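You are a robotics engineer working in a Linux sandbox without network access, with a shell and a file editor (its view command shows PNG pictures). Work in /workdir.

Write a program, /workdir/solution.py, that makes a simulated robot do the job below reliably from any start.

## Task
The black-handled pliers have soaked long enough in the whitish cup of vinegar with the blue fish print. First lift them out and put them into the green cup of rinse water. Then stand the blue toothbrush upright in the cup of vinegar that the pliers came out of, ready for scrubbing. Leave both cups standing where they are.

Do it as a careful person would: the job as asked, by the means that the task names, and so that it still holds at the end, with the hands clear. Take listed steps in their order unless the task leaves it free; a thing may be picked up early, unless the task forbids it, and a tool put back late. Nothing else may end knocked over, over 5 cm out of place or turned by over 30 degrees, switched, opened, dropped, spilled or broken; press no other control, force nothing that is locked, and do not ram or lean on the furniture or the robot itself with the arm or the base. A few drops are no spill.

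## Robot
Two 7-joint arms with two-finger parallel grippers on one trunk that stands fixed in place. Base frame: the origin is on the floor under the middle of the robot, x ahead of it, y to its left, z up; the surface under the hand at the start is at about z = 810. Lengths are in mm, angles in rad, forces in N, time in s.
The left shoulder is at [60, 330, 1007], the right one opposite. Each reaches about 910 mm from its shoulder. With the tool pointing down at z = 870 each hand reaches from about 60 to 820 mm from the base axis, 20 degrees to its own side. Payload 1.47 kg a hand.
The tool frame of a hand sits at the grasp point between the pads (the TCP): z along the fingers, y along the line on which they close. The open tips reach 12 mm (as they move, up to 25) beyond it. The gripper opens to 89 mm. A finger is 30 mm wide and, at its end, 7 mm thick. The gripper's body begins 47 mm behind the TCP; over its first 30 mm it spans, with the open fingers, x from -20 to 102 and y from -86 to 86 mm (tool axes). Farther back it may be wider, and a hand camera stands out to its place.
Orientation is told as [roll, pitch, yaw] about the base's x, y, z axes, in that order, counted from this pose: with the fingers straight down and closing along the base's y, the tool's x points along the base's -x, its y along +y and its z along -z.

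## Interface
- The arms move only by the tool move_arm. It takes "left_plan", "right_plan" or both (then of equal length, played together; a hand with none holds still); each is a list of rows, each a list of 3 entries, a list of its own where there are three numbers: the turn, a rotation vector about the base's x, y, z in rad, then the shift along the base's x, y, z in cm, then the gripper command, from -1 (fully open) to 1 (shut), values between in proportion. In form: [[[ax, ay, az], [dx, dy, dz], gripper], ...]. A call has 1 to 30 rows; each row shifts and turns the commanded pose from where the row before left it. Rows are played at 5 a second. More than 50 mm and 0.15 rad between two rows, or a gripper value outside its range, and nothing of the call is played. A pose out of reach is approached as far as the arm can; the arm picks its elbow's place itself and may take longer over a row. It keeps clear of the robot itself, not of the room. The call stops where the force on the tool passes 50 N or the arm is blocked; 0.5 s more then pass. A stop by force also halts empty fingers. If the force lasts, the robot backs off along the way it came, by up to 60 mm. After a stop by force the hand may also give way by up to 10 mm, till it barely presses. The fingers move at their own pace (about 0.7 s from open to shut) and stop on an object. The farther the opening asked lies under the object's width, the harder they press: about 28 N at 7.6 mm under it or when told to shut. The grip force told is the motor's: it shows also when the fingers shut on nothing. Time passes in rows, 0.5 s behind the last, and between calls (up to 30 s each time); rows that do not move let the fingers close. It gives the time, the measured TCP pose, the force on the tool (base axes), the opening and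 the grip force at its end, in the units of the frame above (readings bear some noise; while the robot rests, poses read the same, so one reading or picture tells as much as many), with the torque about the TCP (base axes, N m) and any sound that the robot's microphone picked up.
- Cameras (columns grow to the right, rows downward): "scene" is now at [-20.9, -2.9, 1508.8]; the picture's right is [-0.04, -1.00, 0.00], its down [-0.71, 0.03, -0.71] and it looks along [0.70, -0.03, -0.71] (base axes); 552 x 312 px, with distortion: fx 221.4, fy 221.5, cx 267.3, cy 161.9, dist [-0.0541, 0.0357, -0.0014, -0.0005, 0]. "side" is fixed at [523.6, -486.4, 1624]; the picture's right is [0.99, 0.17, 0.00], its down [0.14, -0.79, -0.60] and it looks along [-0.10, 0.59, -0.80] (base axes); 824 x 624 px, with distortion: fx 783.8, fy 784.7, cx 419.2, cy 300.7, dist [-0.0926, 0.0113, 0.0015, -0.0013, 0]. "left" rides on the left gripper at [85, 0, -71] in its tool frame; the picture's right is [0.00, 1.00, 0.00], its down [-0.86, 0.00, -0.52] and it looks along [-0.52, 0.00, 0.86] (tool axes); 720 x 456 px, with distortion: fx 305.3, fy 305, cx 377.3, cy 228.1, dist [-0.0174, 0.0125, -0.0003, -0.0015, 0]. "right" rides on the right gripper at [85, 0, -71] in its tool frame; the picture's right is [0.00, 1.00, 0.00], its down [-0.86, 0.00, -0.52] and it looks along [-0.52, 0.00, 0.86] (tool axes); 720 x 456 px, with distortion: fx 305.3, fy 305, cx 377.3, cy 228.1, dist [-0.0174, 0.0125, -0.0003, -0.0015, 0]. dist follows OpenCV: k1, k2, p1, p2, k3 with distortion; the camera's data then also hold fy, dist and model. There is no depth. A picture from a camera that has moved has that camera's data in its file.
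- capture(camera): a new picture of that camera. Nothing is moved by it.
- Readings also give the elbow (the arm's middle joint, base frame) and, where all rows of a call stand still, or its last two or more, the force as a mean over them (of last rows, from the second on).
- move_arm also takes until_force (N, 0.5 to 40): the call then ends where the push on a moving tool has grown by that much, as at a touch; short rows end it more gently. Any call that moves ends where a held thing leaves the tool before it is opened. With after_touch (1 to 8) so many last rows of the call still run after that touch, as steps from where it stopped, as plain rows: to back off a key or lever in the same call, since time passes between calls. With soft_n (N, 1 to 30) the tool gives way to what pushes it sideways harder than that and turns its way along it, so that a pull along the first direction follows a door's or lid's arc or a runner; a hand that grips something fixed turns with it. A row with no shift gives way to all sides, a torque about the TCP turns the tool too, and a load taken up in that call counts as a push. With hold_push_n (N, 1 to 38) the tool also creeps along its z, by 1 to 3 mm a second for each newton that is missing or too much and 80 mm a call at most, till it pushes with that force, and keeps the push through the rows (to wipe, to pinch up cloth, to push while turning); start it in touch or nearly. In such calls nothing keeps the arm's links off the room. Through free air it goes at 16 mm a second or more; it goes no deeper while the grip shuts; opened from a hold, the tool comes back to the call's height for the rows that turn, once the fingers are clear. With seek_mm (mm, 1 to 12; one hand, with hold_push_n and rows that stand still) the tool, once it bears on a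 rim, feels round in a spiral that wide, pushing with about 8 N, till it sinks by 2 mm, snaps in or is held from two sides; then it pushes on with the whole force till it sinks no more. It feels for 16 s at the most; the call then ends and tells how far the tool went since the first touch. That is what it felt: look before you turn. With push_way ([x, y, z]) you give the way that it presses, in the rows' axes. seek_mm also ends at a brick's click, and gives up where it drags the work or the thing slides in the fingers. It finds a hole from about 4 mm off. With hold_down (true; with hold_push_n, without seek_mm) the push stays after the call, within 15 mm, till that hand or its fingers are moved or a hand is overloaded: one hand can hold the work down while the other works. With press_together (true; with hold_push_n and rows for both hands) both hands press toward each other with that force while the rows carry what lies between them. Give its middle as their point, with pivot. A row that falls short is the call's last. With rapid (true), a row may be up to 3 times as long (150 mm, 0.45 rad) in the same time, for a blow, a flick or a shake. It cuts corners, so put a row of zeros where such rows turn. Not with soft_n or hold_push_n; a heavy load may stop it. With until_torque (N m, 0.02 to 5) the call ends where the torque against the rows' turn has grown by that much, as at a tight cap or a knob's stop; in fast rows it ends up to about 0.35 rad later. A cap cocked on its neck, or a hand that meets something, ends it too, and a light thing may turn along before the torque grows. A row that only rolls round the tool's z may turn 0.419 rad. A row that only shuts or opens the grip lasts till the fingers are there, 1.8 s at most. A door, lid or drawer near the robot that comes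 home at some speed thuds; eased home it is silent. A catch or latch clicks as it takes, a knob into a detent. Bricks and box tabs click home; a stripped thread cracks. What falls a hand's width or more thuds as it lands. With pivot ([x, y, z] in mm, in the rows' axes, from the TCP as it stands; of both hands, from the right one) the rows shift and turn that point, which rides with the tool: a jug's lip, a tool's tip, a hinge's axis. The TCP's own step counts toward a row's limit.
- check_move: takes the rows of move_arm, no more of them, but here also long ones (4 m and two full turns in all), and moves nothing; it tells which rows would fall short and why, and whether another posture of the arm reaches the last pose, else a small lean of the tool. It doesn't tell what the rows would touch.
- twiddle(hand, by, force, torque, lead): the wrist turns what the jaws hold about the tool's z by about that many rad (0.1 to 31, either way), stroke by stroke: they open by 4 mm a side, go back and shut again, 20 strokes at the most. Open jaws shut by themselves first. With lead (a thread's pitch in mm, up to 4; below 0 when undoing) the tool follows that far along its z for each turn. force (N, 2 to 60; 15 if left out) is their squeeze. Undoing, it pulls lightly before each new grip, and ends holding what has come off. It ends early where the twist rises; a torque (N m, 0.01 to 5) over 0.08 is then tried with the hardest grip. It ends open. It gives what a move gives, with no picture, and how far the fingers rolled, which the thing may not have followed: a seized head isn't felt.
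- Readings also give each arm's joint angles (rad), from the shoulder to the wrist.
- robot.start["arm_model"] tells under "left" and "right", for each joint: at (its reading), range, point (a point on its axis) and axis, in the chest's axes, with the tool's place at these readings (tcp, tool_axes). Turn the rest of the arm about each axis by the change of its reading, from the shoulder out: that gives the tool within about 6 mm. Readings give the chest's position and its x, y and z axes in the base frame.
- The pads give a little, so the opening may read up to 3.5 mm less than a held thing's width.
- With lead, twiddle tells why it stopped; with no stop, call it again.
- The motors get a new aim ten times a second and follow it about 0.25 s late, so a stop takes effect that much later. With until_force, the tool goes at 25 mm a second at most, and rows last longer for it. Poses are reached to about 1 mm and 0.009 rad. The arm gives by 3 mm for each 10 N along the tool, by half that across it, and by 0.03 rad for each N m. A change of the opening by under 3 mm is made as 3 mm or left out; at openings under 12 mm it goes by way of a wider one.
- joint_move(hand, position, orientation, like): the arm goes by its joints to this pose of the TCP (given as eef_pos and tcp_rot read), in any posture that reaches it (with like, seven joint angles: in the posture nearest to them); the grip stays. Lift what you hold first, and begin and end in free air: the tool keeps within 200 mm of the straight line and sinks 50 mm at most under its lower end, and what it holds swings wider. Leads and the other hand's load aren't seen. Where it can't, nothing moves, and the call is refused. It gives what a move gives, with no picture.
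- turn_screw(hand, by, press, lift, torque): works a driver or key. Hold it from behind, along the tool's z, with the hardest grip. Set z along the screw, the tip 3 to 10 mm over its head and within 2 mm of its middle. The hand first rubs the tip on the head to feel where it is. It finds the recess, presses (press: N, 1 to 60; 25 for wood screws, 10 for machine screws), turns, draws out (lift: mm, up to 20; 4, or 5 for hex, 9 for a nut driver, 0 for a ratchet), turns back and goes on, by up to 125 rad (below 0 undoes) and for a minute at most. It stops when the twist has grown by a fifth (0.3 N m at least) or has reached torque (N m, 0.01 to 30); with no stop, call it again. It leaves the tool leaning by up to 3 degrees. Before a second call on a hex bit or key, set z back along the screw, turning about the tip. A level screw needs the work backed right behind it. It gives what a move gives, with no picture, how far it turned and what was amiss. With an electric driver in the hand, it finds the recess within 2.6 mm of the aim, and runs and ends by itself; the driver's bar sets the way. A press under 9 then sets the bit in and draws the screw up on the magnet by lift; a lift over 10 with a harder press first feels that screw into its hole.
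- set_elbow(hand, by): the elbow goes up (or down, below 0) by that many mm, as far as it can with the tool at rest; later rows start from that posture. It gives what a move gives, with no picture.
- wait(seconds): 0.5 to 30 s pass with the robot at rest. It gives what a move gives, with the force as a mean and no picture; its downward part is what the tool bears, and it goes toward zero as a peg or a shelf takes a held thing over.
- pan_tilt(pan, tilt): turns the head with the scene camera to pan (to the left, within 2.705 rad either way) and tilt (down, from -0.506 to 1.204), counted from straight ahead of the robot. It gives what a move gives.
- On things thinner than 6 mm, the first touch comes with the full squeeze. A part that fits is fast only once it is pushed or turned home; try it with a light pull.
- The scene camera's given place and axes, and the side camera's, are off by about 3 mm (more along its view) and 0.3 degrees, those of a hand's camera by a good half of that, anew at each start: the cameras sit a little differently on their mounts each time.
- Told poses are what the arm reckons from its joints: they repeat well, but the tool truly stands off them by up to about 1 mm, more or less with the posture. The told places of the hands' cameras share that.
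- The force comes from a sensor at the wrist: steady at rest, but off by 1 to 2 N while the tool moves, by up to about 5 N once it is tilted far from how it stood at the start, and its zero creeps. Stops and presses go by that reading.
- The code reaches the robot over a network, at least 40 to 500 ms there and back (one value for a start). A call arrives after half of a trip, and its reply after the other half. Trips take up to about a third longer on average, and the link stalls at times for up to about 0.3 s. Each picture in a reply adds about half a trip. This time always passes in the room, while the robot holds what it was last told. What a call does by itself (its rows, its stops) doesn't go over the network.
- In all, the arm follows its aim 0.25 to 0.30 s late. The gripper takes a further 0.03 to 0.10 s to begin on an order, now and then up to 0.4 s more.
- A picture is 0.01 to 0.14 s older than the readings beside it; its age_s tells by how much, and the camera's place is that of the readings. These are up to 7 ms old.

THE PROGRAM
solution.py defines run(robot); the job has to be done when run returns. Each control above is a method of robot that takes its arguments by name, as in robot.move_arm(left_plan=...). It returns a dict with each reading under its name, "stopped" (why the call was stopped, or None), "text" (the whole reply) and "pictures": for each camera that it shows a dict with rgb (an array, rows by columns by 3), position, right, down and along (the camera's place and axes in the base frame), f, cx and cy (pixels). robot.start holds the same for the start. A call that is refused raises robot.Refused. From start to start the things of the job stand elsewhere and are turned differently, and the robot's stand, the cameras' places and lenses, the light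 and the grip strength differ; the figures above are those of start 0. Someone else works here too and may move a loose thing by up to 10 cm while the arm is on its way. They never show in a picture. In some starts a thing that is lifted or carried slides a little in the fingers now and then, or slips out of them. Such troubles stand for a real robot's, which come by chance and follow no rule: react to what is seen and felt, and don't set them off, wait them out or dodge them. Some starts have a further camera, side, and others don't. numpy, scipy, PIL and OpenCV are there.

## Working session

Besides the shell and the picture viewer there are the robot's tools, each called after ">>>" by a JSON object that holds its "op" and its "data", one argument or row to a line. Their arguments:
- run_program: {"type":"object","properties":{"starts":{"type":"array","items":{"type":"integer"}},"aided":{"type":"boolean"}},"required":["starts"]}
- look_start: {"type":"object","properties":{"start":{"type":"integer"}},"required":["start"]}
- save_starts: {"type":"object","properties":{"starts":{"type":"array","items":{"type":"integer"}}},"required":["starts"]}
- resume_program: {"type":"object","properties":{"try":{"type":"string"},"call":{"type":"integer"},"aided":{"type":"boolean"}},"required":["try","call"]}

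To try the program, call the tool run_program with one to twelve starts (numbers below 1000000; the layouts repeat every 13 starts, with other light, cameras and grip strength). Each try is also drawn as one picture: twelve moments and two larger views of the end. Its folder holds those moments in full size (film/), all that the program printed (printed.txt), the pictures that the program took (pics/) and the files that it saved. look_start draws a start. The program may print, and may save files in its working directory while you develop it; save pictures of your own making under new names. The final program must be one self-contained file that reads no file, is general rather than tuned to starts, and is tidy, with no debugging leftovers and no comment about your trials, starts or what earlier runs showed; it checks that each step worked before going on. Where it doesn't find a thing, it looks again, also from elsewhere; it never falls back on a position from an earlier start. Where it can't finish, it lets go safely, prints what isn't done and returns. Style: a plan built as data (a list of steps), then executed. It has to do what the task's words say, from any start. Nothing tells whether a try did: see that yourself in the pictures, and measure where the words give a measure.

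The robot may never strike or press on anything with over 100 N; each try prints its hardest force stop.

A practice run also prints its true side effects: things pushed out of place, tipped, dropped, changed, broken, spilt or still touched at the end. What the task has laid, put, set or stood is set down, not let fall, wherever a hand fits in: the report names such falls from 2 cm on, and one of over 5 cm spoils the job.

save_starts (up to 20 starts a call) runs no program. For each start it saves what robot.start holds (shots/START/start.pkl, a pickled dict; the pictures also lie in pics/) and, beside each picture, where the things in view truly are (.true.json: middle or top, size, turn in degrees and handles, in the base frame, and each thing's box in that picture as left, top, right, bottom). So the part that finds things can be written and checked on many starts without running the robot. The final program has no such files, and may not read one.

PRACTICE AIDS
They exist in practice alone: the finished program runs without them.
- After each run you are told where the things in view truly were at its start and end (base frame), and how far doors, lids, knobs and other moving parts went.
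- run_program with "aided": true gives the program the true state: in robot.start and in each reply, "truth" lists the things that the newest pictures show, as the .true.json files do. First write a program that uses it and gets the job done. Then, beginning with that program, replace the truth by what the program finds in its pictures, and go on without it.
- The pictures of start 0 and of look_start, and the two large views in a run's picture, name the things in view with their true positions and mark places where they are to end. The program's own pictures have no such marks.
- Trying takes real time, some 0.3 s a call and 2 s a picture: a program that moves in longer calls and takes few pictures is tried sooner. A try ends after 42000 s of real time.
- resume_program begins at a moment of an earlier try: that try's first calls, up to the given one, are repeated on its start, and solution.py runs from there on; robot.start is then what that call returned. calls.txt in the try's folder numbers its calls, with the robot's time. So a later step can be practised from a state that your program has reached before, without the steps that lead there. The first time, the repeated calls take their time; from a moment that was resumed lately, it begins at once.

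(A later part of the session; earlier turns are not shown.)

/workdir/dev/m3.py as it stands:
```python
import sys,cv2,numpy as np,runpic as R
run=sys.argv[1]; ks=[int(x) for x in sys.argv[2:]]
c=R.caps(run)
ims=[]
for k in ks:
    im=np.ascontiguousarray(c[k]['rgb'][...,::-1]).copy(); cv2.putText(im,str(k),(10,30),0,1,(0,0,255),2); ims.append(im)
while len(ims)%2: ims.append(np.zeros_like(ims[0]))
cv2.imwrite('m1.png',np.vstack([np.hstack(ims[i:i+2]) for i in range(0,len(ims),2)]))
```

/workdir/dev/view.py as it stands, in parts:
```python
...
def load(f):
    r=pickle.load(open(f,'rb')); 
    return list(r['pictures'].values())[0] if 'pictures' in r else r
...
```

```bash
cd /workdir/runs; head -90 030_start116/log.txt | cut -c1-230
```

```text
== survey
    cups W[939.4 448.3]0.49
    find_in_cup foot[950.4 430.8 813.5] lean 11 az -151 s0.00
    find_lying foot[ 458.5 -216.9  815. ] lean 90 az 102 s0.83
    cups G[ 658.7 -174.3]0.86 W[933.4 449. ]0.70
    find_in_cup foot[0. 0. 0.] lean 0 az 0 s0.00
  2 t8.3 r rows 27 [260.9, -480.1, 1200.3] F[0.5, 0.5, 0.1] w88.8 E[-141.0, -398.0, 1216.1] R[-0.002, 0.302, -2.601]  long[726,104,889]y-155t70 rins[660,-174,877]y-153t0 blue[434,-113,818]y102t0 
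  3 check left hand would fall short: row 4, 5, 6, 7 (row 4: the arm would meet the robot's body; short by 59.0 mm and 0.384 rad; another posture of the arm reaches the last pose)
  4 check left hand would fall short: row 5, 6, 7, 8, 9 (row 5: the arm would meet the robot's body; short by 40.0 mm and 0.262 rad; another posture of the arm reaches the last pos
  5 check left hand would fall short: row 5, 6, 7, 8 (row 5: the arm would meet the robot's body; short by 59.0 mm and 0.384 rad; another posture of the arm reaches the last pose)
  6 check left hand would fall short: row 4, 5, 6, 7, 8 (row 4: the arm would meet the robot's body; short by 3.0 mm and 0.035 rad; another posture of the arm reaches the last pose
  7 check left hand would fall short: row 6, 7, 8, 9, 10 (row 6: the arm would meet the robot's body; short by 31.0 mm and 0.384 rad; another posture of the arm reaches the last po
  8 check left hand would fall short: row 5, 6, 7, 8, 9 (row 5: the arm would meet the robot's body; short by 3.0 mm and 0.035 rad; another posture of the arm reaches the last pose
  9 check left hand would fall short: row 4, 5, 6, 7, 8 (row 4: the arm would meet the robot's body; short by 42.0 mm and 0.297 rad; another posture of the arm reaches the last pos
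  10 check left hand would fall short: row 5, 6, 7, 8, 9 (row 5: the arm would meet the robot's body; short by 65.0 mm and 0.419 rad; another posture of the arm reaches the last pos
  11 check left hand would fall short: row 5, 6, 7, 8, 9 (row 5: the arm would meet the robot's body; short by 42.0 mm and 0.297 rad; another posture of the arm reaches the last pos
  12 check left hand would fall short: row 5, 6, 7 (row 5: the arm would meet the robot's body; short by 2.0 mm and 0.087 rad; another posture of the arm reaches the last pose)
  13 check left hand would fall short: row 7, 8 (row 7: the arm would meet the robot's body; short by 12.0 mm and 0.436 rad; another posture of the arm reaches the last pose)
  14 check left hand would fall short: row 6, 7, 8 (row 6: the arm would meet the robot's body; short by 2.0 mm and 0.087 rad; another posture of the arm reaches the last pose)
  16 t10.7 l rows 4 [260.3, 479.8, 1199.5] F[-0.4, 0.4, 0.0] w88.8 E[-24.0, 224.9, 1272.9] R[0.0, 0.0, 0.0]   
  18 t13.6 r rows 11 [418.6, -136.6, 1149.8] F[0.0, 0.3, 0.0] w88.8 E[-105.0, -375.9, 1250.0] R[0.0, 0.768, -2.646]   
  19 capture right 
    cups W[714.6 110.8]0.98 G[ 660.7 -172.7]0.91
    find_in_cup foot[708.4 122.9 813.6] lean 11 az -15 s0.72
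== find pliers
  21 t17.2 r rows 10 [641.2, 75.4, 1053.2] F[0.0, 0.6, 0.2] w88.8 E[191.9, -269.0, 1266.0] R[0.0, 0.766, -2.538]  fish[715,110,877]y-90t0 
  22 capture right 
    cups W[715.3 111.6]0.87
    find_in_cup foot[699.3 107.7 813.6] lean 18 az 20 s0.75
== approach pliers rinse
  24 t22.7 r rows 18 [260.1, -479.6, 1201.7] F[0.3, 0.4, 0.0] w88.8 E[-130.9, -347.1, 1235.0] R[-0.005, 0.306, -2.601]   
  25 check left hand would fall short: row 4, 5, 6, 7, 8, 9, 10, 11, 12 (row 4: the arm would meet the robot's body; short by 92.0 mm and 0.489 rad; another posture of the arm reach
  26 check left hand would fall short: row 5, 6, 7, 8, 9, 10, 11, 12, 13 (row 5: the arm would meet the robot's body; short by 92.0 mm and 0.489 rad; another posture of the arm reac
  27 check left hand would fall short: row 4, 5, 6, 7, 8, 9, 10, 11, 12, 13, 14 (row 4: joint 7 at its end (1 is at the shoulder); short by 0.0 mm and 0.209 rad; another posture of 
  28 check left hand would fall short: row 4, 5, 6, 7, 8, 9, 10, 11, 12 (row 4: the arm would meet the robot's body; short by 93.0 mm and 0.489 rad; another posture of the arm reach
  29 check left hand would fall short: row 5, 6, 7, 8, 9, 10, 11, 12, 13 (row 5: the arm would meet the robot's body; short by 93.0 mm and 0.489 rad; another posture of the arm reac
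  30 check left hand would fall short: row 4, 5, 6, 7, 8, 9, 10, 11, 12, 13, 14, 15 (row 4: joint 7 at its end (1 is at the shoulder); short by 0.0 mm and 0.209 rad; another posture
  32 t27.9 r rows 20 [722.6, 138.1, 1033.7] F[-0.4, 0.3, 0.6] w88.8 E[274.1, -209.9, 1176.0] R[-0.314, 0.67, -2.74]   
   grasp right -146 -40 [-0.4  0.9  0. ] [  0.   26.3 150. ]
== take pliers
  33 capture right 
    cups W[715.3 111.6]0.92
    find_in_cup foot[697.7 110.2 813.2] lean 18 az 16 s0.75
  34 t30.3 r rows 7 [725.0, 136.6, 1002.2] F[-0.1, 0.6, 0.1] w88.8 E[277.9, -213.0, 1173.1] R[-0.349, 0.668, -2.764]   
  35 capture right 
    cups W[715.2 112.5]0.81
    find_in_cup foot[696.3 110.3 813.2] lean 19 az 16 s0.76
  36 t31.9 r rows 1 [725.1, 136.5, 1002.0] F[-0.1, 0.7, 0.1] w25.9 E[278.0, -213.1, 1172.1] R[-0.349, 0.668, -2.764]   
  37 t34.3 r rows 9 [725.4, 137.1, 972.4] F[-0.2, 0.6, 0.2] w25.9 E[283.1, -212.9, 1166.0] R[-0.359, 0.667, -2.77]   
  38 capture right 
  39 t36.3 r rows 4 [725.3, 136.8, 971.9] F[-0.1, -0.4, -0.2] w8.9 E[283.1, -212.9, 1166.0] R[-0.359, 0.667, -2.77]  long[723,107,887]y-166t69 
   pose [-146.  -40.  -16.] held foot [-126.9   49.1   90.5] top [ 8.9 22.5  6.3]
== lift pliers
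  40 t38.0 r rows 6 [696.9, 125.2, 982.1] F[-0.5, 0.7, -1.3] w8.9 E[254.1, -226.9, 1208.0] R[-0.335, 0.894, -2.805]  long[712,101,897]y-173t82 
  41 t40.5 r rows 9 [694.0, 126.2, 1126.6] F[-0.1, 0.7, -1.4] w8.9 E[215.1, -230.8, 1241.1] R[-0.312, 0.991, -2.803]  long[717,103,1043]y176t87 
  42 capture right long[717,103,1043]y174t88
    find_held foot[712.5 115.9 962.7] lean 2 az -21 s0.66
== carry pliers rinse
  44 t44.0 r rows 12 [647.0, -151.0, 1133.4] F[-0.1, 1.1, -1.0] w8.9 E[96.9, -343.0, 1302.0] R[-0.272, 1.019, 2.901]  long[654,-185,1051]y173t89 
   entry -180 -59
== lower pliers rinse
  45 capture right long[654,-185,1051]y174t89
    find_held foot[ 657.7 -173.2  969.8] lean 0 az -37 s0.79
  46 capture left 
== watch rinse
  47 check left hand would fall short: row 4, 5, 6, 7 (row 4: the arm would meet the robot's body; short by 63.0 mm and 0.367 rad; another posture of the arm reaches the last pose)
  48 check left hand would fall short: row 5, 6, 7, 8, 9 (row 5: the arm would meet the robot's body; short by 93.0 mm and 0.436 rad; another posture of the arm reaches the last pos
  49 check left hand would fall short: row 5, 6, 7, 8 (row 5: the arm would meet the robot's body; short by 63.0 mm and 0.367 rad; another posture of the arm reaches the last pose)
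  50 check left hand would fall short: row 4, 5, 6, 7 (row 4: the arm would meet the robot's body; short by 45.0 mm and 0.314 rad; another posture of the arm reaches the last pose)
  51 check left hand would fall short: row 5, 6, 7, 8, 9 (row 5: the arm would meet the robot's body; short by 61.0 mm and 0.349 rad; another posture of the arm reaches the last pos
  52 check left hand would fall short: row 5, 6, 7, 8 (row 5: the arm would meet the robot's body; short by 45.0 mm and 0.314 rad; another posture of the arm reaches the last pose)
  53 capture left long[654,-185,1050]y174t89
!! SETBACK the rinse cup is not where it was
== recover
  54 t46.0 r rows 1 [647.2, -150.7, 1133.1] F[0.0, 1.2, -1.0] w8.9 E[96.9, -343.0, 1302.0] R[-0.272, 1.021, 2.901]  long[654,-185,1051]y173t89 
== carry pliers rinse
  56 t47.3 r rows 3 [647.6, -151.7, 1131.6] F[0.0, 1.1, -1.1] w8.9 E[97.9, -342.1, 1302.0] R[-0.27, 1.019, 2.902]  long[654,-186,1049]y175t89 
   entry -180 -59
== lower pliers rinse
  57 capture right long[654,-186,1049]y174t89
    find_held foot[ 658.2 -173.6  968.5] lean 0 az -57 s0.79
  58 capture left long[654,-185,1050]y172t89
== watch rinse
  59 check left hand would fall short: row 4, 5, 6, 7 (row 4: the arm would meet the robot's body; short by 63.0 mm and 0.367 rad; another posture of the arm reaches the last pose)
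  60 check left hand would fall short: row 5, 6, 7, 8, 9 (row 5: the arm would meet the robot's body; short by 93.0 mm and 0.436 rad; another posture of the arm reaches the last pos
  61 check left hand would fall short: row 5, 6, 7, 8 (row 5: the arm would meet the robot's body; short by 63.0 mm and 0.367 rad; another posture of the arm reaches the last pose)
  62 check left hand would fall short: row 4, 5, 6, 7 (row 4: the arm would meet the robot's body; short by 44.0 mm and 0.314 rad; another posture of the arm reaches the last pose)
  63 check left hand would fall short: row 5, 6, 7, 8, 9 (row 5: the arm would meet the robot's body; short by 61.0 mm and 0.349 rad; another posture of the arm reaches the last pos
  64 check left hand would fall short: row 5, 6, 7, 8 (row 5: the arm would meet the robot's body; short by 44.0 mm and 0.314 rad; another posture of the arm reaches the last pose)
  65 capture left long[654,-186,1050]y171t89
```

```bash
cd /workdir/runs; grep -n -B9 -A1 "stopped in row.*the held" 030_start107/log.txt | grep -v -e cups -e SETBACK | cut -c1-200
```

```text
125-  78 t129.6 l rows 3 [528.6, 162.4, 850.4] F[0.0, -0.7, -0.8] w25.8 E[279.1, 411.8, 1191.0] R[-0.002, 0.262, -0.482]   
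126-  79 t132.3 l rows 10 [527.1, 162.1, 838.1] F[-0.1, -0.5, 0.0] w25.8 E[281.0, 413.0, 1188.0] R[0.003, 0.255, -0.491]   stopped in row 10 (left hand): the force on the tool changed by as much as wa
127-  80 t133.2 l rows 1 [528.4, 162.4, 838.3] F[-0.2, -0.3, 0.1] w25.8 E[283.0, 412.0, 1187.0] R[0.0, 0.264, -0.484]   
128-  81 capture left 
129-    find_lying foot[392.8 234.2 815. ] lean 90 az -28 s0.85
130-  82 t136.0 l rows 4 [528.6, 162.3, 838.4] F[0.1, -0.2, -0.4] w12.5 E[281.7, 412.1, 1187.0] R[0.0, 0.262, -0.484]  blue[477,189,818]y-28t10 
131-   pose [-28. -15.   0.] held foot [142.4   0.4  62.4] top [-39.2   0.3  13.7]
132-== lift toothbrush
133-  83 t137.3 l rows 3 [528.1, 162.2, 853.5] F[-0.1, -0.3, -0.7] w12.5 E[277.9, 410.8, 1193.2] R[0.0, 0.262, -0.482]  blue[476,189,827]y-28t11 
134:  84 t138.6 l rows 3 [528.9, 162.2, 898.4] F[0.1, -0.8, -0.6] w0.0 E[265.8, 407.0, 1207.0] R[0.0, 0.258, -0.484]  blue[484,186,818]y-28t1 stopped in row 3 (left hand): the held thing left the tool
136-== recover
--
174-    find_lying foot[399.5 230.7 815. ] lean 90 az -28 s0.86
175-  112 t181.6 l rows 4 [535.8, 158.4, 838.2] F[0.2, -0.4, -0.4] w12.5 E[177.9, 59.9, 1052.2] R[0.0, 0.267, -0.478]  blue[484,186,818]y-28t1 
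176-   pose [333. -15.   0.] held foot [142.7   1.5  63.1] top [-38.6   0.2  13.5]
177-== lift toothbrush
178-  113 t182.9 l rows 3 [535.6, 158.4, 853.3] F[0.3, -0.4, -0.7] w12.5 E[178.0, 62.0, 1059.0] R[0.0, 0.267, -0.478]  blue[484,186,834]y-28t1 
179-  114 t184.2 l rows 3 [535.7, 158.0, 898.8] F[0.2, -0.7, -0.6] w12.5 E[181.3, 69.0, 1080.9] R[0.0, 0.267, -0.478]  blue[484,185,879]y-28t1 
180-  115 capture left 
181-    find_held foot[399.5 230.1 883.1] lean 93 az -28 s0.87
182-== draw_in toothbrush
183:  117 t186.0 l rows 9 [535.5, 271.9, 898.5] F[0.2, -0.3, -0.1] w0.0 E[208.1, 82.9, 1081.9] R[-0.005, 0.265, -0.478]  blue[501,236,818]y-25t0 stopped in row 5 (left hand): the held thing left the t
185-== recover
--
255-    find_lying foot[443.6 310.7 815. ] lean 90 az -50 s0.87
256-  168 t262.5 l rows 4 [541.8, 191.7, 838.2] F[0.3, -0.4, -0.2] w12.2 E[164.1, 67.0, 1099.0] R[0.0, 0.263, -0.88]  blue[505,236,819]y-50t2 
257-   pose [310. -15.   0.] held foot [143.    0.1  62.5] top [-38.6   0.3  13.6]
258-== lift toothbrush
259-  169 t263.8 l rows 3 [542.5, 191.7, 853.5] F[0.4, -0.5, -0.7] w12.2 E[163.9, 68.9, 1104.9] R[0.0, 0.262, -0.88]  blue[506,236,834]y-50t2 
260-  170 t265.1 l rows 3 [541.8, 192.1, 897.9] F[0.2, -0.8, -0.7] w12.2 E[163.0, 76.0, 1123.1] R[-0.001, 0.263, -0.88]  blue[505,236,879]y-50t2 
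261-  171 capture left 
262-    find_held foot[443.  309.9 884.4] lean 94 az -50 s0.87
263-== draw_in toothbrush
264:  173 t267.0 l rows 10 [541.5, 311.7, 898.5] F[0.3, -0.1, -0.7] w0.0 E[193.0, 93.2, 1129.0] R[-0.004, 0.26, -0.881]  blue[518,294,818]y-49t0 stopped in row 5 (left hand): the held thing left the t
266-== recover
--
308-    find_lying foot[454.5 366.9 815. ] lean 90 az -49 s0.87
309-  202 t308.6 l rows 4 [555.4, 251.5, 837.8] F[0.1, -0.4, -0.1] w12.2 E[190.1, 76.1, 1092.1] R[0.002, 0.258, -0.86]  blue[518,294,819]y-49t2 
310-   pose [311. -15.   0.] held foot [142.4  -1.3  61.2] top [-39.4  -0.4  13.2]
311-== lift toothbrush
312-  203 t309.9 l rows 3 [554.9, 251.4, 853.2] F[0.0, -0.5, -0.4] w12.2 E[188.8, 77.9, 1098.0] R[0.002, 0.258, -0.86]  blue[518,294,834]y-49t2 
313-  204 t311.2 l rows 3 [555.8, 251.2, 898.2] F[0.3, -0.9, -0.5] w12.2 E[188.9, 85.0, 1116.9] R[0.002, 0.258, -0.859]  blue[518,294,879]y-49t2 
314-  205 capture left 
315-    find_held foot[455.2 367.2 884.3] lean 93 az -49 s0.87
316-== draw_in toothbrush
317:  207 t313.6 l rows 6 [640.2, 341.5, 897.6] F[0.1, -0.3, -0.6] w0.0 E[280.1, 157.0, 1107.8] R[0.002, 0.26, -0.853]  blue[611,364,818]y-47t9 stopped in row 6 (left hand): the held thing left the to
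319-== recover
```

```bash
cd /workdir/dev; python3 m3.py 030_start116 42 45 46 19; python3 - <<'E'
import pickle,glob,numpy as np
for s in list(range(40)):
    try: d=pickle.load(open(f'../shots/{s}/start.pkl','rb'))
    except Exception as e: continue
    print(s,d['left_joint angles'],d['left_elbow'],d['left_eef_pos'],'|',d['right_joint angles'],d['right_elbow'])
d=pickle.load(open(f'../shots/0/start.pkl','rb'))
for side in ('left','right'):
    m=d['arm_model'][side]; print(side, m if not isinstance(m,dict) else {k:v for k,v in m.items()})
E
ls ../shots | wc -l; grep -c "robot's body" ../runs/02[3-8]_*/log.txt ../runs/030_*/log.txt | grep -v ":0"
```

```text
0 [1.756, -0.555, -0.899, 1.578, -0.45, 1.899, -2.358] [123.9, 447.0, 1273.0] [415.1, 204.0, 1202.8] | [1.038, -0.244, -0.361, 1.501, -0.089, 1.868, -2.48] [64.0, -359.0, 1303.1]
1 [1.183, -0.368, -0.459, 1.569, -0.169, 1.901, -2.447] [58.1, 396.2, 1297.0] [355.0, 165.2, 1233.7] | [1.232, -0.403, -0.487, 1.632, -0.192, 1.866, -2.419] [59.0, -405.9, 1295.0]
2 [1.143, -0.583, -0.426, 1.859, -0.237, 1.817, -2.419] [28.9, 449.0, 1278.0] [333.7, 205.0, 1187.5] | [0.682, -0.007, 0.059, 1.396, 0.0, 1.752, -2.398] [96.9, -295.9, 1299.9]
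3 [0.887, -0.67, -0.298, 1.99, -0.187, 1.796, -2.532] [-18.0, 450.0, 1267.9] [312.4, 237.3, 1171.7] | [0.59, -0.152, 0.065, 1.573, 0.01, 1.723, -2.485] [63.8, -323.0, 1305.2]
4 [0.988, -0.515, -0.339, 1.787, -0.171, 1.841, -2.496] [18.8, 424.2, 1285.9] [335.3, 202.7, 1204.6] | [0.819, -0.237, -0.171, 1.627, -0.04, 1.747, -2.498] [53.9, -349.9, 1304.0]
5 [1.126, -0.648, -0.412, 1.873, -0.248, 1.866, -2.417] [20.1, 464.1, 1270.0] [319.5, 226.6, 1194.1] | [0.661, -0.187, -0.01, 1.637, -0.002, 1.689, -2.491] [57.9, -332.0, 1305.1]
6 [0.775, -0.358, -0.171, 1.787, -0.061, 1.71, -2.536] [27.0, 374.0, 1300.2] [362.1, 147.9, 1176.1] | [1.098, -0.396, -0.4, 1.824, -0.152, 1.686, -2.433] [47.0, -399.9, 1296.1]
7 [0.991, -0.586, -0.344, 1.89, -0.19, 1.805, -2.485] [8.9, 441.2, 1278.1] [327.7, 213.1, 1185.4] | [0.702, -0.281, 0.044, 1.489, 0.012, 1.934, -2.396] [35.0, -348.1, 1303.0]
8 [1.276, -0.475, -0.511, 1.777, -0.23, 1.782, -2.375] [58.1, 426.9, 1288.8] [354.9, 165.9, 1187.0] | [0.962, -0.243, -0.293, 1.559, -0.072, 1.813, -2.484] [59.9, -355.8, 1303.9]
9 [0.993, -0.483, -0.34, 1.737, -0.164, 1.864, -2.499] [23.9, 417.0, 1289.1] [337.5, 198.6, 1213.3] | [0.909, -0.25, -0.239, 1.691, -0.058, 1.695, -2.47] [56.3, -355.9, 1304.0]
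10 [1.269, -0.524, -0.483, 1.644, -0.253, 1.958, -2.396] [52.1, 438.9, 1284.1] [333.3, 205.5, 1236.0] | [0.744, -0.105, 0.082, 1.285, 0.009, 1.962, -2.311] [73.0, -312.1, 1304.1]
11 [1.23, -0.592, -0.445, 1.665, -0.267, 2.007, -2.403] [40.0, 454.0, 1276.9] [316.2, 230.6, 1242.2] | [0.616, -0.105, 0.066, 1.513, 0.009, 1.733, -2.459] [74.9, -315.0, 1304.1]
12 [0.986, -0.332, -0.318, 1.71, -0.105, 1.747, -2.475] [47.0, 379.1, 1300.2] [366.0, 138.7, 1189.4] | [1.147, -0.478, -0.431, 1.749, -0.201, 1.829, -2.429] [41.9, -422.9, 1289.0]
13 [0.963, -0.504, -0.325, 1.901, -0.157, 1.721, -2.489] [18.1, 420.2, 1288.0] [345.4, 184.8, 1167.4] | [1.23, -0.363, -0.49, 1.599, -0.175, 1.864, -2.424] [63.0, -394.9, 1297.1]
14 [1.182, -0.398, -0.457, 1.808, -0.173, 1.693, -2.407] [55.0, 404.1, 1295.2] [365.8, 140.9, 1165.9] | [1.216, -0.414, -0.475, 1.593, -0.195, 1.913, -2.431] [57.2, -409.1, 1294.0]
15 [1.236, -0.691, -0.45, 1.861, -0.298, 1.906, -2.365] [31.9, 479.0, 1263.0] [315.5, 232.7, 1199.1] | [0.747, -0.138, 0.089, 1.403, 0.012, 1.874, -2.3] [65.0, -319.1, 1303.9]
16 [1.405, -0.766, -0.67, 1.873, -0.469, 1.881, -2.41] [63.2, 506.1, 1247.1] [370.1, 277.8, 1170.0] | [0.764, -0.206, -0.12, 1.576, -0.024, 1.77, -2.501] [58.0, -340.8, 1303.9]
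17 [1.203, -0.539, -0.463, 1.84, -0.237, 1.791, -2.396] [41.9, 441.2, 1282.9] [343.4, 187.6, 1183.0] | [1.012, -0.328, -0.333, 1.747, -0.106, 1.705, -2.459] [49.0, -379.0, 1299.9]
18 [1.274, -0.679, -0.466, 1.833, -0.305, 1.918, -2.349] [39.0, 477.9, 1264.0] [317.6, 228.7, 1203.6] | [0.942, -0.267, -0.272, 1.676, -0.072, 1.723, -2.471] [54.9, -361.0, 1302.9]
19 [0.859, -0.398, -0.239, 1.861, -0.091, 1.669, -2.512] [25.9, 388.1, 1297.0] [361.0, 153.0, 1160.3] | [0.756, -0.208, -0.11, 1.607, -0.023, 1.74, -2.496] [57.0, -339.9, 1304.1]
20 [0.955, -0.602, -0.332, 1.986, -0.187, 1.73, -2.492] [2.1, 442.0, 1277.1] [330.8, 210.1, 1159.2] | [0.569, -0.127, 0.063, 1.429, 0.009, 1.84, -2.508] [71.1, -319.0, 1304.0]
21 [1.269, -0.442, -0.497, 1.546, -0.223, 1.979, -2.421] [58.8, 417.0, 1292.0] [341.1, 192.3, 1250.2] | [0.808, -0.215, -0.162, 1.574, -0.037, 1.78, -2.499] [58.0, -344.0, 1303.9]
22 [1.26, -0.387, -0.506, 1.534, -0.197, 1.944, -2.428] [62.8, 402.0, 1296.0] [350.9, 173.6, 1244.2] | [0.789, -0.206, -0.133, 1.618, -0.028, 1.728, -2.487] [58.9, -341.1, 1304.0]
23 [1.269, -0.506, -0.496, 1.728, -0.243, 1.859, -2.386] [54.2, 434.0, 1286.0] [345.0, 185.1, 1208.0] | [0.611, -0.157, 0.044, 1.58, 0.007, 1.719, -2.489] [64.0, -325.1, 1304.9]
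24 [1.023, -0.539, -0.363, 1.901, -0.187, 1.747, -2.466] [18.9, 431.8, 1283.8] [340.5, 193.7, 1172.1] | [0.756, -0.223, -0.098, 1.731, -0.023, 1.632, -2.482] [52.8, -342.9, 1304.0]
25 [0.906, -0.325, -0.265, 1.655, -0.086, 1.799, -2.508] [42.9, 374.0, 1300.9] [362.7, 147.2, 1206.7] | [1.169, -0.572, -0.443, 1.868, -0.243, 1.798, -2.403] [34.0, -448.0, 1278.9]
26 [0.656, -0.363, -0.098, 1.726, -0.038, 1.778, -2.585] [18.8, 368.1, 1299.0] [356.4, 161.4, 1198.9] | [1.138, -0.375, -0.428, 1.672, -0.157, 1.81, -2.442] [53.1, -396.1, 1297.1]
27 [1.29, -0.38, -0.525, 1.527, -0.201, 1.941, -2.419] [66.9, 401.0, 1296.1] [352.8, 169.5, 1243.8] | [1.213, -0.456, -0.466, 1.632, -0.213, 1.916, -2.426] [52.1, -420.1, 1291.0]
28 [1.199, -0.62, -0.44, 1.791, -0.264, 1.915, -2.4] [33.1, 460.9, 1273.1] [321.4, 223.5, 1211.7] | [0.618, -0.028, 0.105, 1.403, 0.003, 1.768, -2.417] [92.9, -300.1, 1301.1]
29 [1.267, -0.688, -0.447, 1.78, -0.307, 1.979, -2.354] [36.8, 479.0, 1263.2] [308.4, 240.4, 1221.8] | [0.635, -0.096, 0.044, 1.468, 0.005, 1.77, -2.463] [78.0, -314.0, 1304.1]
30 [1.049, -0.445, -0.374, 1.78, -0.161, 1.778, -2.466] [35.8, 411.0, 1292.1] [351.7, 173.0, 1190.6] | [0.724, -0.173, -0.099, 1.442, -0.019, 1.871, -2.52] [63.9, -333.0, 1305.2]
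31 [1.306, -0.719, -0.485, 1.899, -0.328, 1.885, -2.318] [42.2, 489.2, 1257.8] [318.2, 228.0, 1187.0] | [0.738, -0.244, 0.087, 1.712, 0.021, 1.676, -2.316] [42.2, -339.8, 1304.2]
32 [1.206, -0.379, -0.471, 1.553, -0.183, 1.925, -2.449] [58.9, 399.0, 1296.9] [352.1, 171.4, 1239.2] | [1.061, -0.33, -0.374, 1.66, -0.12, 1.787, -2.461] [52.9, -381.9, 1299.9]
33 [0.805, -0.478, -0.225, 1.836, -0.105, 1.772, -2.559] [6.9, 401.8, 1290.9] [341.9, 190.9, 1187.6] | [0.716, -0.168, 0.08, 1.365, 0.014, 1.944, -2.342] [59.0, -325.0, 1305.1]
34 [1.318, -0.518, -0.513, 1.658, -0.264, 1.934, -2.372] [58.9, 438.1, 1283.9] [338.7, 196.1, 1228.8] | [0.719, -0.169, -0.089, 1.461, -0.016, 1.848, -2.515] [65.1, -332.1, 1305.1]
35 [1.237, -0.318, -0.508, 1.456, -0.164, 1.962, -2.45] [69.0, 383.0, 1300.0] [357.4, 161.9, 1253.4] | [1.079, -0.34, -0.382, 1.747, -0.124, 1.712, -2.443] [52.9, -385.0, 1299.1]
36 [1.19, -0.728, -0.438, 1.958, -0.298, 1.85, -2.372] [22.1, 486.0, 1256.9] [313.5, 234.7, 1176.5] | [0.616, -0.141, 0.065, 1.641, 0.009, 1.641, -2.463] [67.0, -320.9, 1304.0]
37 [1.491, -0.543, -0.773, 1.705, -0.38, 1.826, -2.447] [87.0, 451.8, 1277.0] [404.8, 224.7, 1186.3] | [0.724, -0.126, 0.089, 1.307, 0.012, 1.96, -2.325] [67.9, -317.1, 1304.1]
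38 [-0.583, -0.199, -0.106, 1.648, -0.021, 1.691, 2.452] [51.0, 331.1, 1305.0] [364.0, 591.0, 1176.1] | [1.15, -0.463, -0.431, 1.717, -0.195, 1.841, -2.436] [44.1, -418.8, 1290.1]
39 [1.183, -0.452, -0.452, 1.655, -0.204, 1.894, -2.433] [49.1, 417.9, 1291.0] [345.6, 185.0, 1224.9] | [1.007, -0.279, -0.332, 1.606, -0.093, 1.799, -2.475] [57.0, -366.9, 1302.0]
left {'at': [1.75632, -0.55467, -0.89815, 1.57778, -0.45064, 1.89909, -2.35811], 'range': [[-3.05433, 3.05433], [-2.02458, 2.05949], [-3.05433, 3.05433], [-0.05236, 3.15905], [-3.05433, 3.05433], [-1.65806, 3.10669], [-3.05433, 3.05433]], 'point': [[60.0, 330.0, 0.0], [60.0, 330.0, 0.0], [88.5, 481.7, 249.1], [123.7, 446.8, 266.3], [361.2, 257.6, 442.7], [361.2, 257.6, 442.7], [415.0, 204.0, 345.7]], 'axis': [[0.0, 0.0, -1.0], [0.9828, -0.1844, 0.0], [-0.0971, -0.5176, -0.8501], [0.735, 0.5386, -0.4119], [-0.6704, 0.6684, -0.3221], [0.706, 0.7083, 0.0004], [-0.0001, -0.0005, 1.0]], 'slides': [False, False, False, False, False, False, False], 'tcp': [415.1, 204.0, 195.9], 'tool_axes': [[-1.0, 0.0003, -0.0001], [0.0003, 1.0, 0.0005], [0.0001, 0.0005, -1.0]]}
right {'at': [1.03882, -0.24435, -0.36111, 1.50133, -0.08919, 1.86803, -2.47994], 'range': [[-3.05433, 3.05433], [-2.02458, 2.05949], [-3.05433, 3.05433], [-0.05236, 3.15905], [-3.05433, 3.05433], [-1.65806, 3.10669], [-3.05433, 3.05433]], 'point': [[60.0, -330.0, 0.0], [60.0, -330.0, 0.0], [24.0, -391.1, 284.3], [64.2, -359.4, 296.2], [309.0, -177.7, 470.4], [309.0, -177.7, 470.4], [369.0, -131.0, 373.4]], 'axis': [[0.0, 0.0, 1.0], [-0.8618, 0.5073, 0.0], [-0.1228, -0.2086, 0.9703], [-0.6324, 0.7699, 0.0855], [0.7545, 0.5871, 0.2932], [-0.6142, 0.7891, 0.0003], [0.0001, 0.0005, -1.0]], 'slides': [False, False, False, False, False, False, False], 'tcp': [369.0, -130.9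, 223.6], 'tool_axes': [[-1.0, 0.0003, -0.0001], [0.0003, 1.0, 0.0005], [0.0001, 0.0005, -1.0]]}
40
../runs/030_start116/log.txt:118
```

>>> {"op": "save_starts", "data": {
  "starts": [116]
}}

```text
shots/116: start.pkl, pics/000_scene.true.json, pics/000_right.true.json, pics/000_left.true.json, pics/000_side.true.json
```

View /workdir/dev/m1.png

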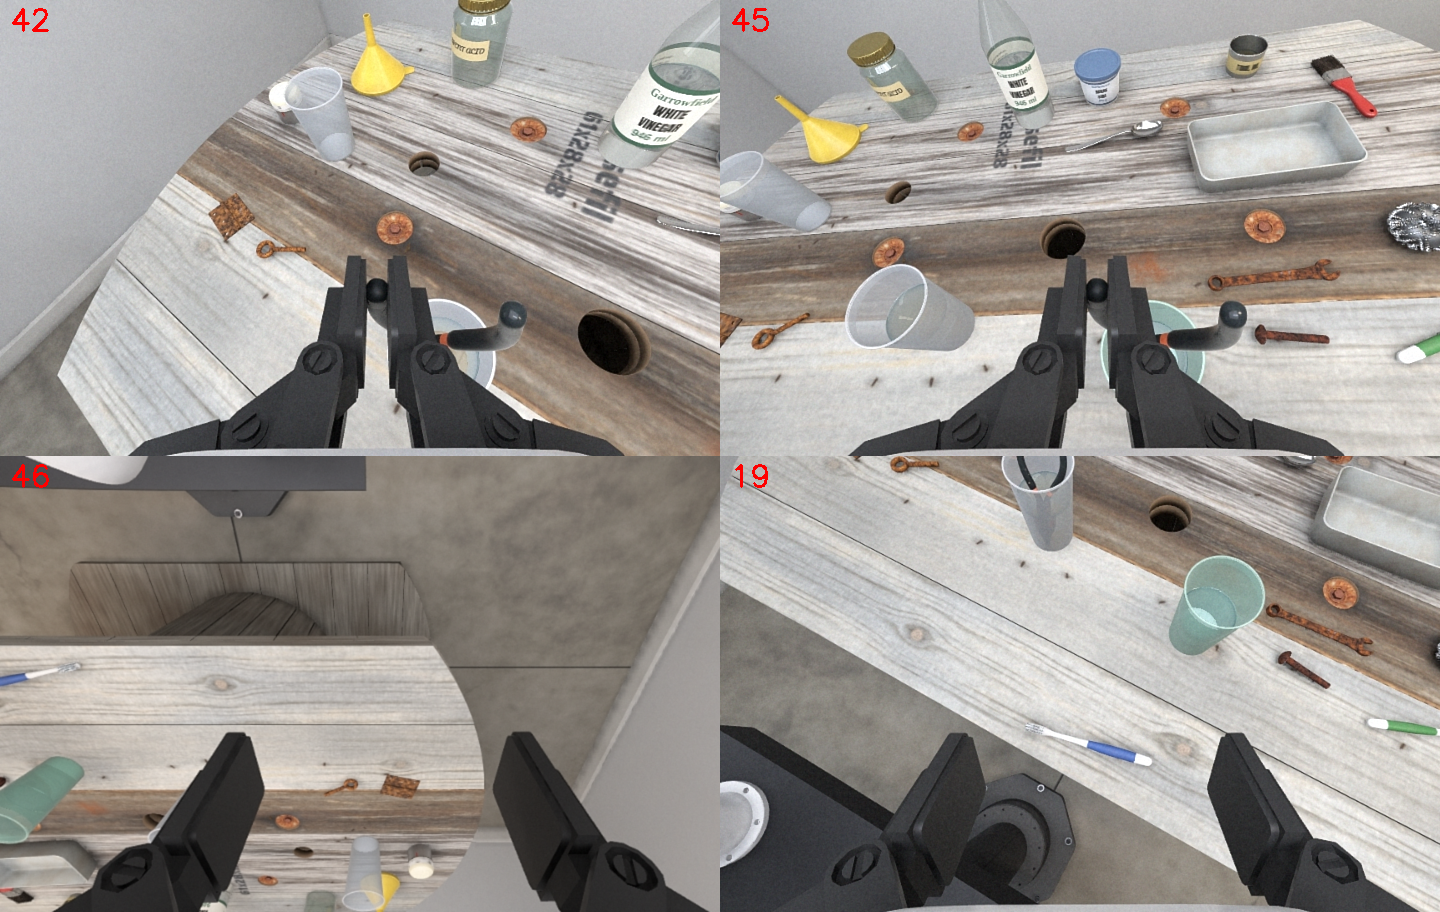

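View /workdir/runs/030_start116/film.png

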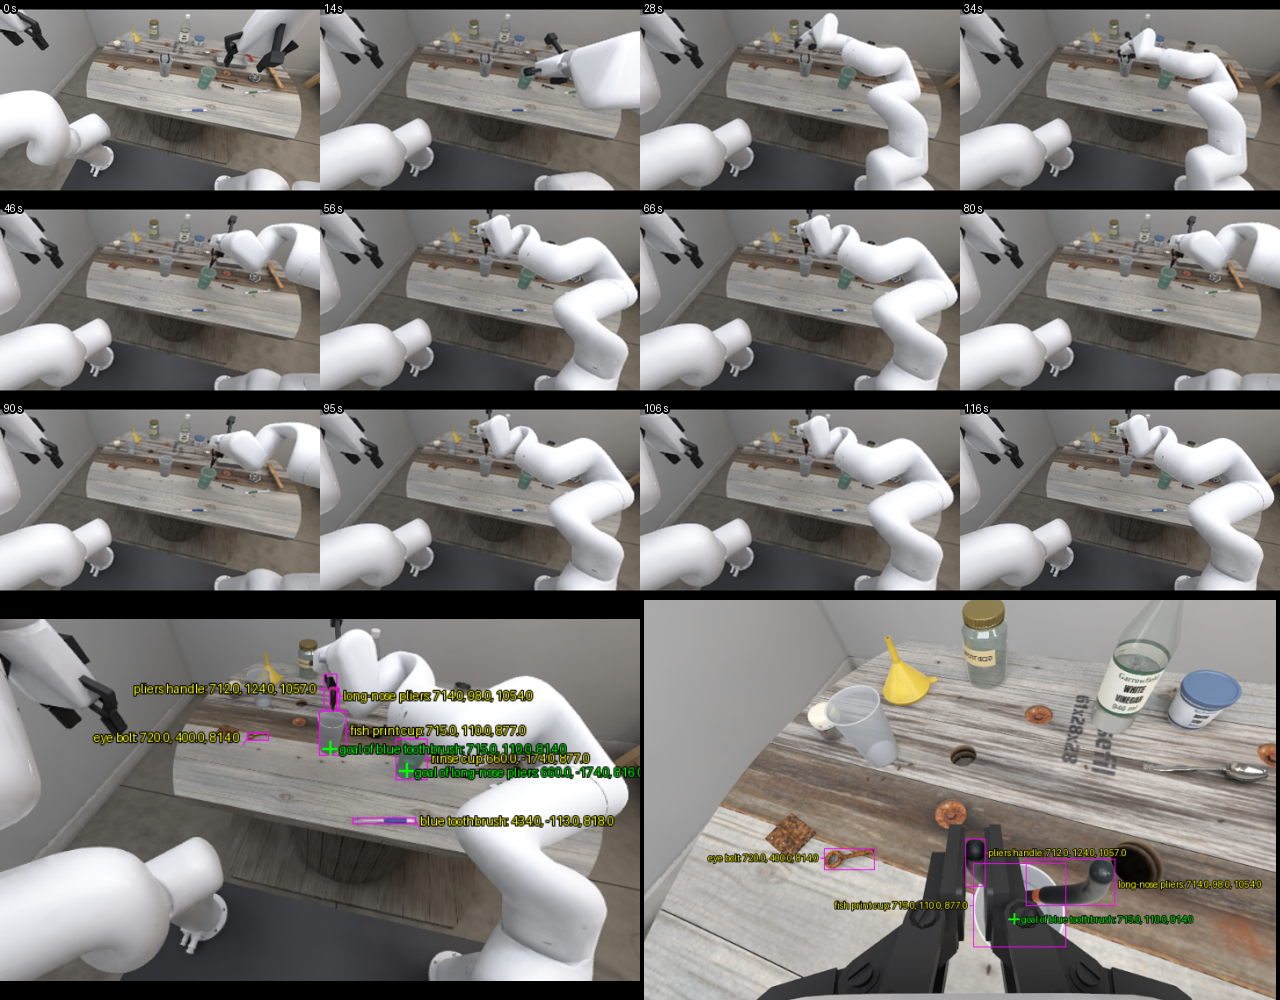

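>>> {"op": "save_starts", "data": {
  "starts": [200,201,202,203,204,205,206,207,208,209,210,211,212,213,214,215,216,217,218,219]
}}

```text
shots/200: start.pkl, pics/000_scene.true.json, pics/000_right.true.json, pics/000_left.true.json, pics/000_side.true.json
shots/201: start.pkl, pics/000_scene.true.json, pics/000_right.true.json, pics/000_left.true.json, pics/000_side.true.json
shots/202: start.pkl, pics/000_scene.true.json, pics/000_right.true.json, pics/000_left.true.json, pics/000_side.true.json
shots/203: start.pkl, pics/000_scene.true.json, pics/000_right.true.json, pics/000_left.true.json, pics/000_side.true.json
shots/204: start.pkl, pics/000_scene.true.json, pics/000_right.true.json, pics/000_left.true.json, pics/000_side.true.json
shots/205: start.pkl, pics/000_scene.true.json, pics/000_right.true.json, pics/000_left.true.json, pics/000_side.true.json
shots/206: start.pkl, pics/000_scene.true.json, pics/000_right.true.json, pics/000_left.true.json, pics/000_side.true.json
shots/207: start.pkl, pics/000_scene.true.json, pics/000_right.true.json, pics/000_left.true.json, pics/000_side.true.json
shots/208: start.pkl, pics/000_scene.true.json, pics/000_right.true.json, pics/000_left.true.json, pics/000_side.true.json
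shots/209: start.pkl, pics/000_scene.true.json, pics/000_right.true.json, pics/000_left.true.json, pics/000_side.true.json
shots/210: start.pkl, pics/000_scene.true.json, pics/000_right.true.json, pics/000_left.true.json, pics/000_side.true.json
shots/211: start.pkl, pics/000_scene.true.json, pics/000_right.true.json, pics/000_left.true.json, pics/000_side.true.json
shots/212: start.pkl, pics/000_scene.true.json, pics/000_right.true.json, pics/000_left.true.json, pics/000_side.true.json
shots/213: start.pkl, pics/000_scene.true.json, pics/000_right.true.json, pics/000_left.true.json, pics/000_side.true.json
shots/214: start.pkl, pics/000_scene.true.json, pics/000_right.true.json, pics/000_left.true.json, pics/000_side.true.json
shots/215: start.pkl, pics/000_scene.true.json, pics/000_right.true.json, pics/000_left.true.json, pics/000_side.true.json
shots/216: start.pkl, pics/000_scene.true.json, pics/000_right.true.json, pics/000_left.true.json, pics/000_side.true.json
shots/217: start.pkl, pics/000_scene.true.json, pics/000_right.true.json, pics/000_left.true.json, pics/000_side.true.json
shots/218: start.pkl, pics/000_scene.true.json, pics/000_right.true.json, pics/000_left.true.json, pics/000_side.true.json
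shots/219: start.pkl, pics/000_scene.true.json, pics/000_right.true.json, pics/000_left.true.json, pics/000_side.true.json
```

>>> {"op": "save_starts", "data": {
  "starts": [220,221,222,223,224,225,226,227,228,229,230,231,232,233,234,235,236,237,238,239]
}}

```text
shots/220: start.pkl, pics/000_scene.true.json, pics/000_right.true.json, pics/000_left.true.json, pics/000_side.true.json
shots/221: start.pkl, pics/000_scene.true.json, pics/000_right.true.json, pics/000_left.true.json, pics/000_side.true.json
shots/222: start.pkl, pics/000_scene.true.json, pics/000_right.true.json, pics/000_left.true.json, pics/000_side.true.json
shots/223: start.pkl, pics/000_scene.true.json, pics/000_right.true.json, pics/000_left.true.json, pics/000_side.true.json
shots/224: start.pkl, pics/000_scene.true.json, pics/000_right.true.json, pics/000_left.true.json, pics/000_side.true.json
shots/225: start.pkl, pics/000_scene.true.json, pics/000_right.true.json, pics/000_left.true.json, pics/000_side.true.json
shots/226: start.pkl, pics/000_scene.true.json, pics/000_right.true.json, pics/000_left.true.json, pics/000_side.true.json
shots/227: start.pkl, pics/000_scene.true.json, pics/000_right.true.json, pics/000_left.true.json, pics/000_side.true.json
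shots/228: start.pkl, pics/000_scene.true.json, pics/000_right.true.json, pics/000_left.true.json, pics/000_side.true.json
shots/229: start.pkl, pics/000_scene.true.json, pics/000_right.true.json, pics/000_left.true.json, pics/000_side.true.json
shots/230: start.pkl, pics/000_scene.true.json, pics/000_right.true.json, pics/000_left.true.json, pics/000_side.true.json
shots/231: start.pkl, pics/000_scene.true.json, pics/000_right.true.json, pics/000_left.true.json, pics/000_side.true.json
shots/232: start.pkl, pics/000_scene.true.json, pics/000_right.true.json, pics/000_left.true.json, pics/000_side.true.json
shots/233: start.pkl, pics/000_scene.true.json, pics/000_right.true.json, pics/000_left.true.json, pics/000_side.true.json
shots/234: start.pkl, pics/000_scene.true.json, pics/000_right.true.json, pics/000_left.true.json, pics/000_side.true.json
shots/235: start.pkl, pics/000_scene.true.json, pics/000_right.true.json, pics/000_left.true.json, pics/000_side.true.json
shots/236: start.pkl, pics/000_scene.true.json, pics/000_right.true.json, pics/000_left.true.json, pics/000_side.true.json
shots/237: start.pkl, pics/000_scene.true.json, pics/000_right.true.json, pics/000_left.true.json, pics/000_side.true.json
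shots/238: start.pkl, pics/000_scene.true.json, pics/000_right.true.json, pics/000_left.true.json, pics/000_side.true.json
shots/239: start.pkl, pics/000_scene.true.json, pics/000_right.true.json, pics/000_left.true.json, pics/000_side.true.json
```

>>> {"op": "save_starts", "data": {
  "starts": [240,241,242,243,244,245,246,247,248,249,250,251,252,253,254,255,256,257,258,259]
}}

```text
shots/240: start.pkl, pics/000_scene.true.json, pics/000_right.true.json, pics/000_left.true.json, pics/000_side.true.json
shots/241: start.pkl, pics/000_scene.true.json, pics/000_right.true.json, pics/000_left.true.json, pics/000_side.true.json
shots/242: start.pkl, pics/000_scene.true.json, pics/000_right.true.json, pics/000_left.true.json, pics/000_side.true.json
shots/243: start.pkl, pics/000_scene.true.json, pics/000_right.true.json, pics/000_left.true.json, pics/000_side.true.json
shots/244: start.pkl, pics/000_scene.true.json, pics/000_right.true.json, pics/000_left.true.json, pics/000_side.true.json
shots/245: start.pkl, pics/000_scene.true.json, pics/000_right.true.json, pics/000_left.true.json, pics/000_side.true.json
shots/246: start.pkl, pics/000_scene.true.json, pics/000_right.true.json, pics/000_left.true.json, pics/000_side.true.json
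shots/247: start.pkl, pics/000_scene.true.json, pics/000_right.true.json, pics/000_left.true.json, pics/000_side.true.json
shots/248: start.pkl, pics/000_scene.true.json, pics/000_right.true.json, pics/000_left.true.json, pics/000_side.true.json
shots/249: start.pkl, pics/000_scene.true.json, pics/000_right.true.json, pics/000_left.true.json, pics/000_side.true.json
shots/250: start.pkl, pics/000_scene.true.json, pics/000_right.true.json, pics/000_left.true.json, pics/000_side.true.json
shots/251: start.pkl, pics/000_scene.true.json, pics/000_right.true.json, pics/000_left.true.json, pics/000_side.true.json
shots/252: start.pkl, pics/000_scene.true.json, pics/000_right.true.json, pics/000_left.true.json, pics/000_side.true.json
shots/253: start.pkl, pics/000_scene.true.json, pics/000_right.true.json, pics/000_left.true.json, pics/000_side.true.json
shots/254: start.pkl, pics/000_scene.true.json, pics/000_right.true.json, pics/000_left.true.json, pics/000_side.true.json
shots/255: start.pkl, pics/000_scene.true.json, pics/000_right.true.json, pics/000_left.true.json, pics/000_side.true.json
shots/256: start.pkl, pics/000_scene.true.json, pics/000_right.true.json, pics/000_left.true.json, pics/000_side.true.json
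shots/257: start.pkl, pics/000_scene.true.json, pics/000_right.true.json, pics/000_left.true.json, pics/000_side.true.json
shots/258: start.pkl, pics/000_scene.true.json, pics/000_right.true.json, pics/000_left.true.json, pics/000_side.true.json
shots/259: start.pkl, pics/000_scene.true.json, pics/000_right.true.json, pics/000_left.true.json, pics/000_side.true.json
```

>>> {"op": "save_starts", "data": {
  "starts": [260,261,262,263,264,265,266,267,268,269,270,271,272,273,274,275,276,277,278,279]
}}

```text
shots/260: start.pkl, pics/000_scene.true.json, pics/000_right.true.json, pics/000_left.true.json, pics/000_side.true.json
shots/261: start.pkl, pics/000_scene.true.json, pics/000_right.true.json, pics/000_left.true.json, pics/000_side.true.json
shots/262: start.pkl, pics/000_scene.true.json, pics/000_right.true.json, pics/000_left.true.json, pics/000_side.true.json
shots/263: start.pkl, pics/000_scene.true.json, pics/000_right.true.json, pics/000_left.true.json, pics/000_side.true.json
shots/264: start.pkl, pics/000_scene.true.json, pics/000_right.true.json, pics/000_left.true.json, pics/000_side.true.json
shots/265: start.pkl, pics/000_scene.true.json, pics/000_right.true.json, pics/000_left.true.json, pics/000_side.true.json
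shots/266: start.pkl, pics/000_scene.true.json, pics/000_right.true.json, pics/000_left.true.json, pics/000_side.true.json
shots/267: start.pkl, pics/000_scene.true.json, pics/000_right.true.json, pics/000_left.true.json, pics/000_side.true.json
shots/268: start.pkl, pics/000_scene.true.json, pics/000_right.true.json, pics/000_left.true.json, pics/000_side.true.json
shots/269: start.pkl, pics/000_scene.true.json, pics/000_right.true.json, pics/000_left.true.json, pics/000_side.true.json
shots/270: start.pkl, pics/000_scene.true.json, pics/000_right.true.json, pics/000_left.true.json, pics/000_side.true.json
shots/271: start.pkl, pics/000_scene.true.json, pics/000_right.true.json, pics/000_left.true.json, pics/000_side.true.json
shots/272: start.pkl, pics/000_scene.true.json, pics/000_right.true.json, pics/000_left.true.json, pics/000_side.true.json
shots/273: start.pkl, pics/000_scene.true.json, pics/000_right.true.json, pics/000_left.true.json, pics/000_side.true.json
shots/274: start.pkl, pics/000_scene.true.json, pics/000_right.true.json, pics/000_left.true.json, pics/000_side.true.json
shots/275: start.pkl, pics/000_scene.true.json, pics/000_right.true.json, pics/000_left.true.json, pics/000_side.true.json
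shots/276: start.pkl, pics/000_scene.true.json, pics/000_right.true.json, pics/000_left.true.json, pics/000_side.true.json
shots/277: start.pkl, pics/000_scene.true.json, pics/000_right.true.json, pics/000_left.true.json, pics/000_side.true.json
shots/278: start.pkl, pics/000_scene.true.json, pics/000_right.true.json, pics/000_left.true.json, pics/000_side.true.json
shots/279: start.pkl, pics/000_scene.true.json, pics/000_right.true.json, pics/000_left.true.json, pics/000_side.true.json
```

>>> {"op": "save_starts", "data": {
  "starts": [280,281,282,283,284,285,286,287,288,289,290,291,292,293,294,295,296,297,298,299]
}}

```text
shots/280: start.pkl, pics/000_scene.true.json, pics/000_right.true.json, pics/000_left.true.json, pics/000_side.true.json
shots/281: start.pkl, pics/000_scene.true.json, pics/000_right.true.json, pics/000_left.true.json, pics/000_side.true.json
shots/282: start.pkl, pics/000_scene.true.json, pics/000_right.true.json, pics/000_left.true.json, pics/000_side.true.json
shots/283: start.pkl, pics/000_scene.true.json, pics/000_right.true.json, pics/000_left.true.json, pics/000_side.true.json
shots/284: start.pkl, pics/000_scene.true.json, pics/000_right.true.json, pics/000_left.true.json, pics/000_side.true.json
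shots/285: start.pkl, pics/000_scene.true.json, pics/000_right.true.json, pics/000_left.true.json, pics/000_side.true.json
shots/286: start.pkl, pics/000_scene.true.json, pics/000_right.true.json, pics/000_left.true.json, pics/000_side.true.json
shots/287: start.pkl, pics/000_scene.true.json, pics/000_right.true.json, pics/000_left.true.json, pics/000_side.true.json
shots/288: start.pkl, pics/000_scene.true.json, pics/000_right.true.json, pics/000_left.true.json, pics/000_side.true.json
shots/289: start.pkl, pics/000_scene.true.json, pics/000_right.true.json, pics/000_left.true.json, pics/000_side.true.json
shots/290: start.pkl, pics/000_scene.true.json, pics/000_right.true.json, pics/000_left.true.json, pics/000_side.true.json
shots/291: start.pkl, pics/000_scene.true.json, pics/000_right.true.json, pics/000_left.true.json, pics/000_side.true.json
shots/292: start.pkl, pics/000_scene.true.json, pics/000_right.true.json, pics/000_left.true.json, pics/000_side.true.json
shots/293: start.pkl, pics/000_scene.true.json, pics/000_right.true.json, pics/000_left.true.json, pics/000_side.true.json
shots/294: start.pkl, pics/000_scene.true.json, pics/000_right.true.json, pics/000_left.true.json, pics/000_side.true.json
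shots/295: start.pkl, pics/000_scene.true.json, pics/000_right.true.json, pics/000_left.true.json, pics/000_side.true.json
shots/296: start.pkl, pics/000_scene.true.json, pics/000_right.true.json, pics/000_left.true.json, pics/000_side.true.json
shots/297: start.pkl, pics/000_scene.true.json, pics/000_right.true.json, pics/000_left.true.json, pics/000_side.true.json
shots/298: start.pkl, pics/000_scene.true.json, pics/000_right.true.json, pics/000_left.true.json, pics/000_side.true.json
shots/299: start.pkl, pics/000_scene.true.json, pics/000_right.true.json, pics/000_left.true.json, pics/000_side.true.json
```

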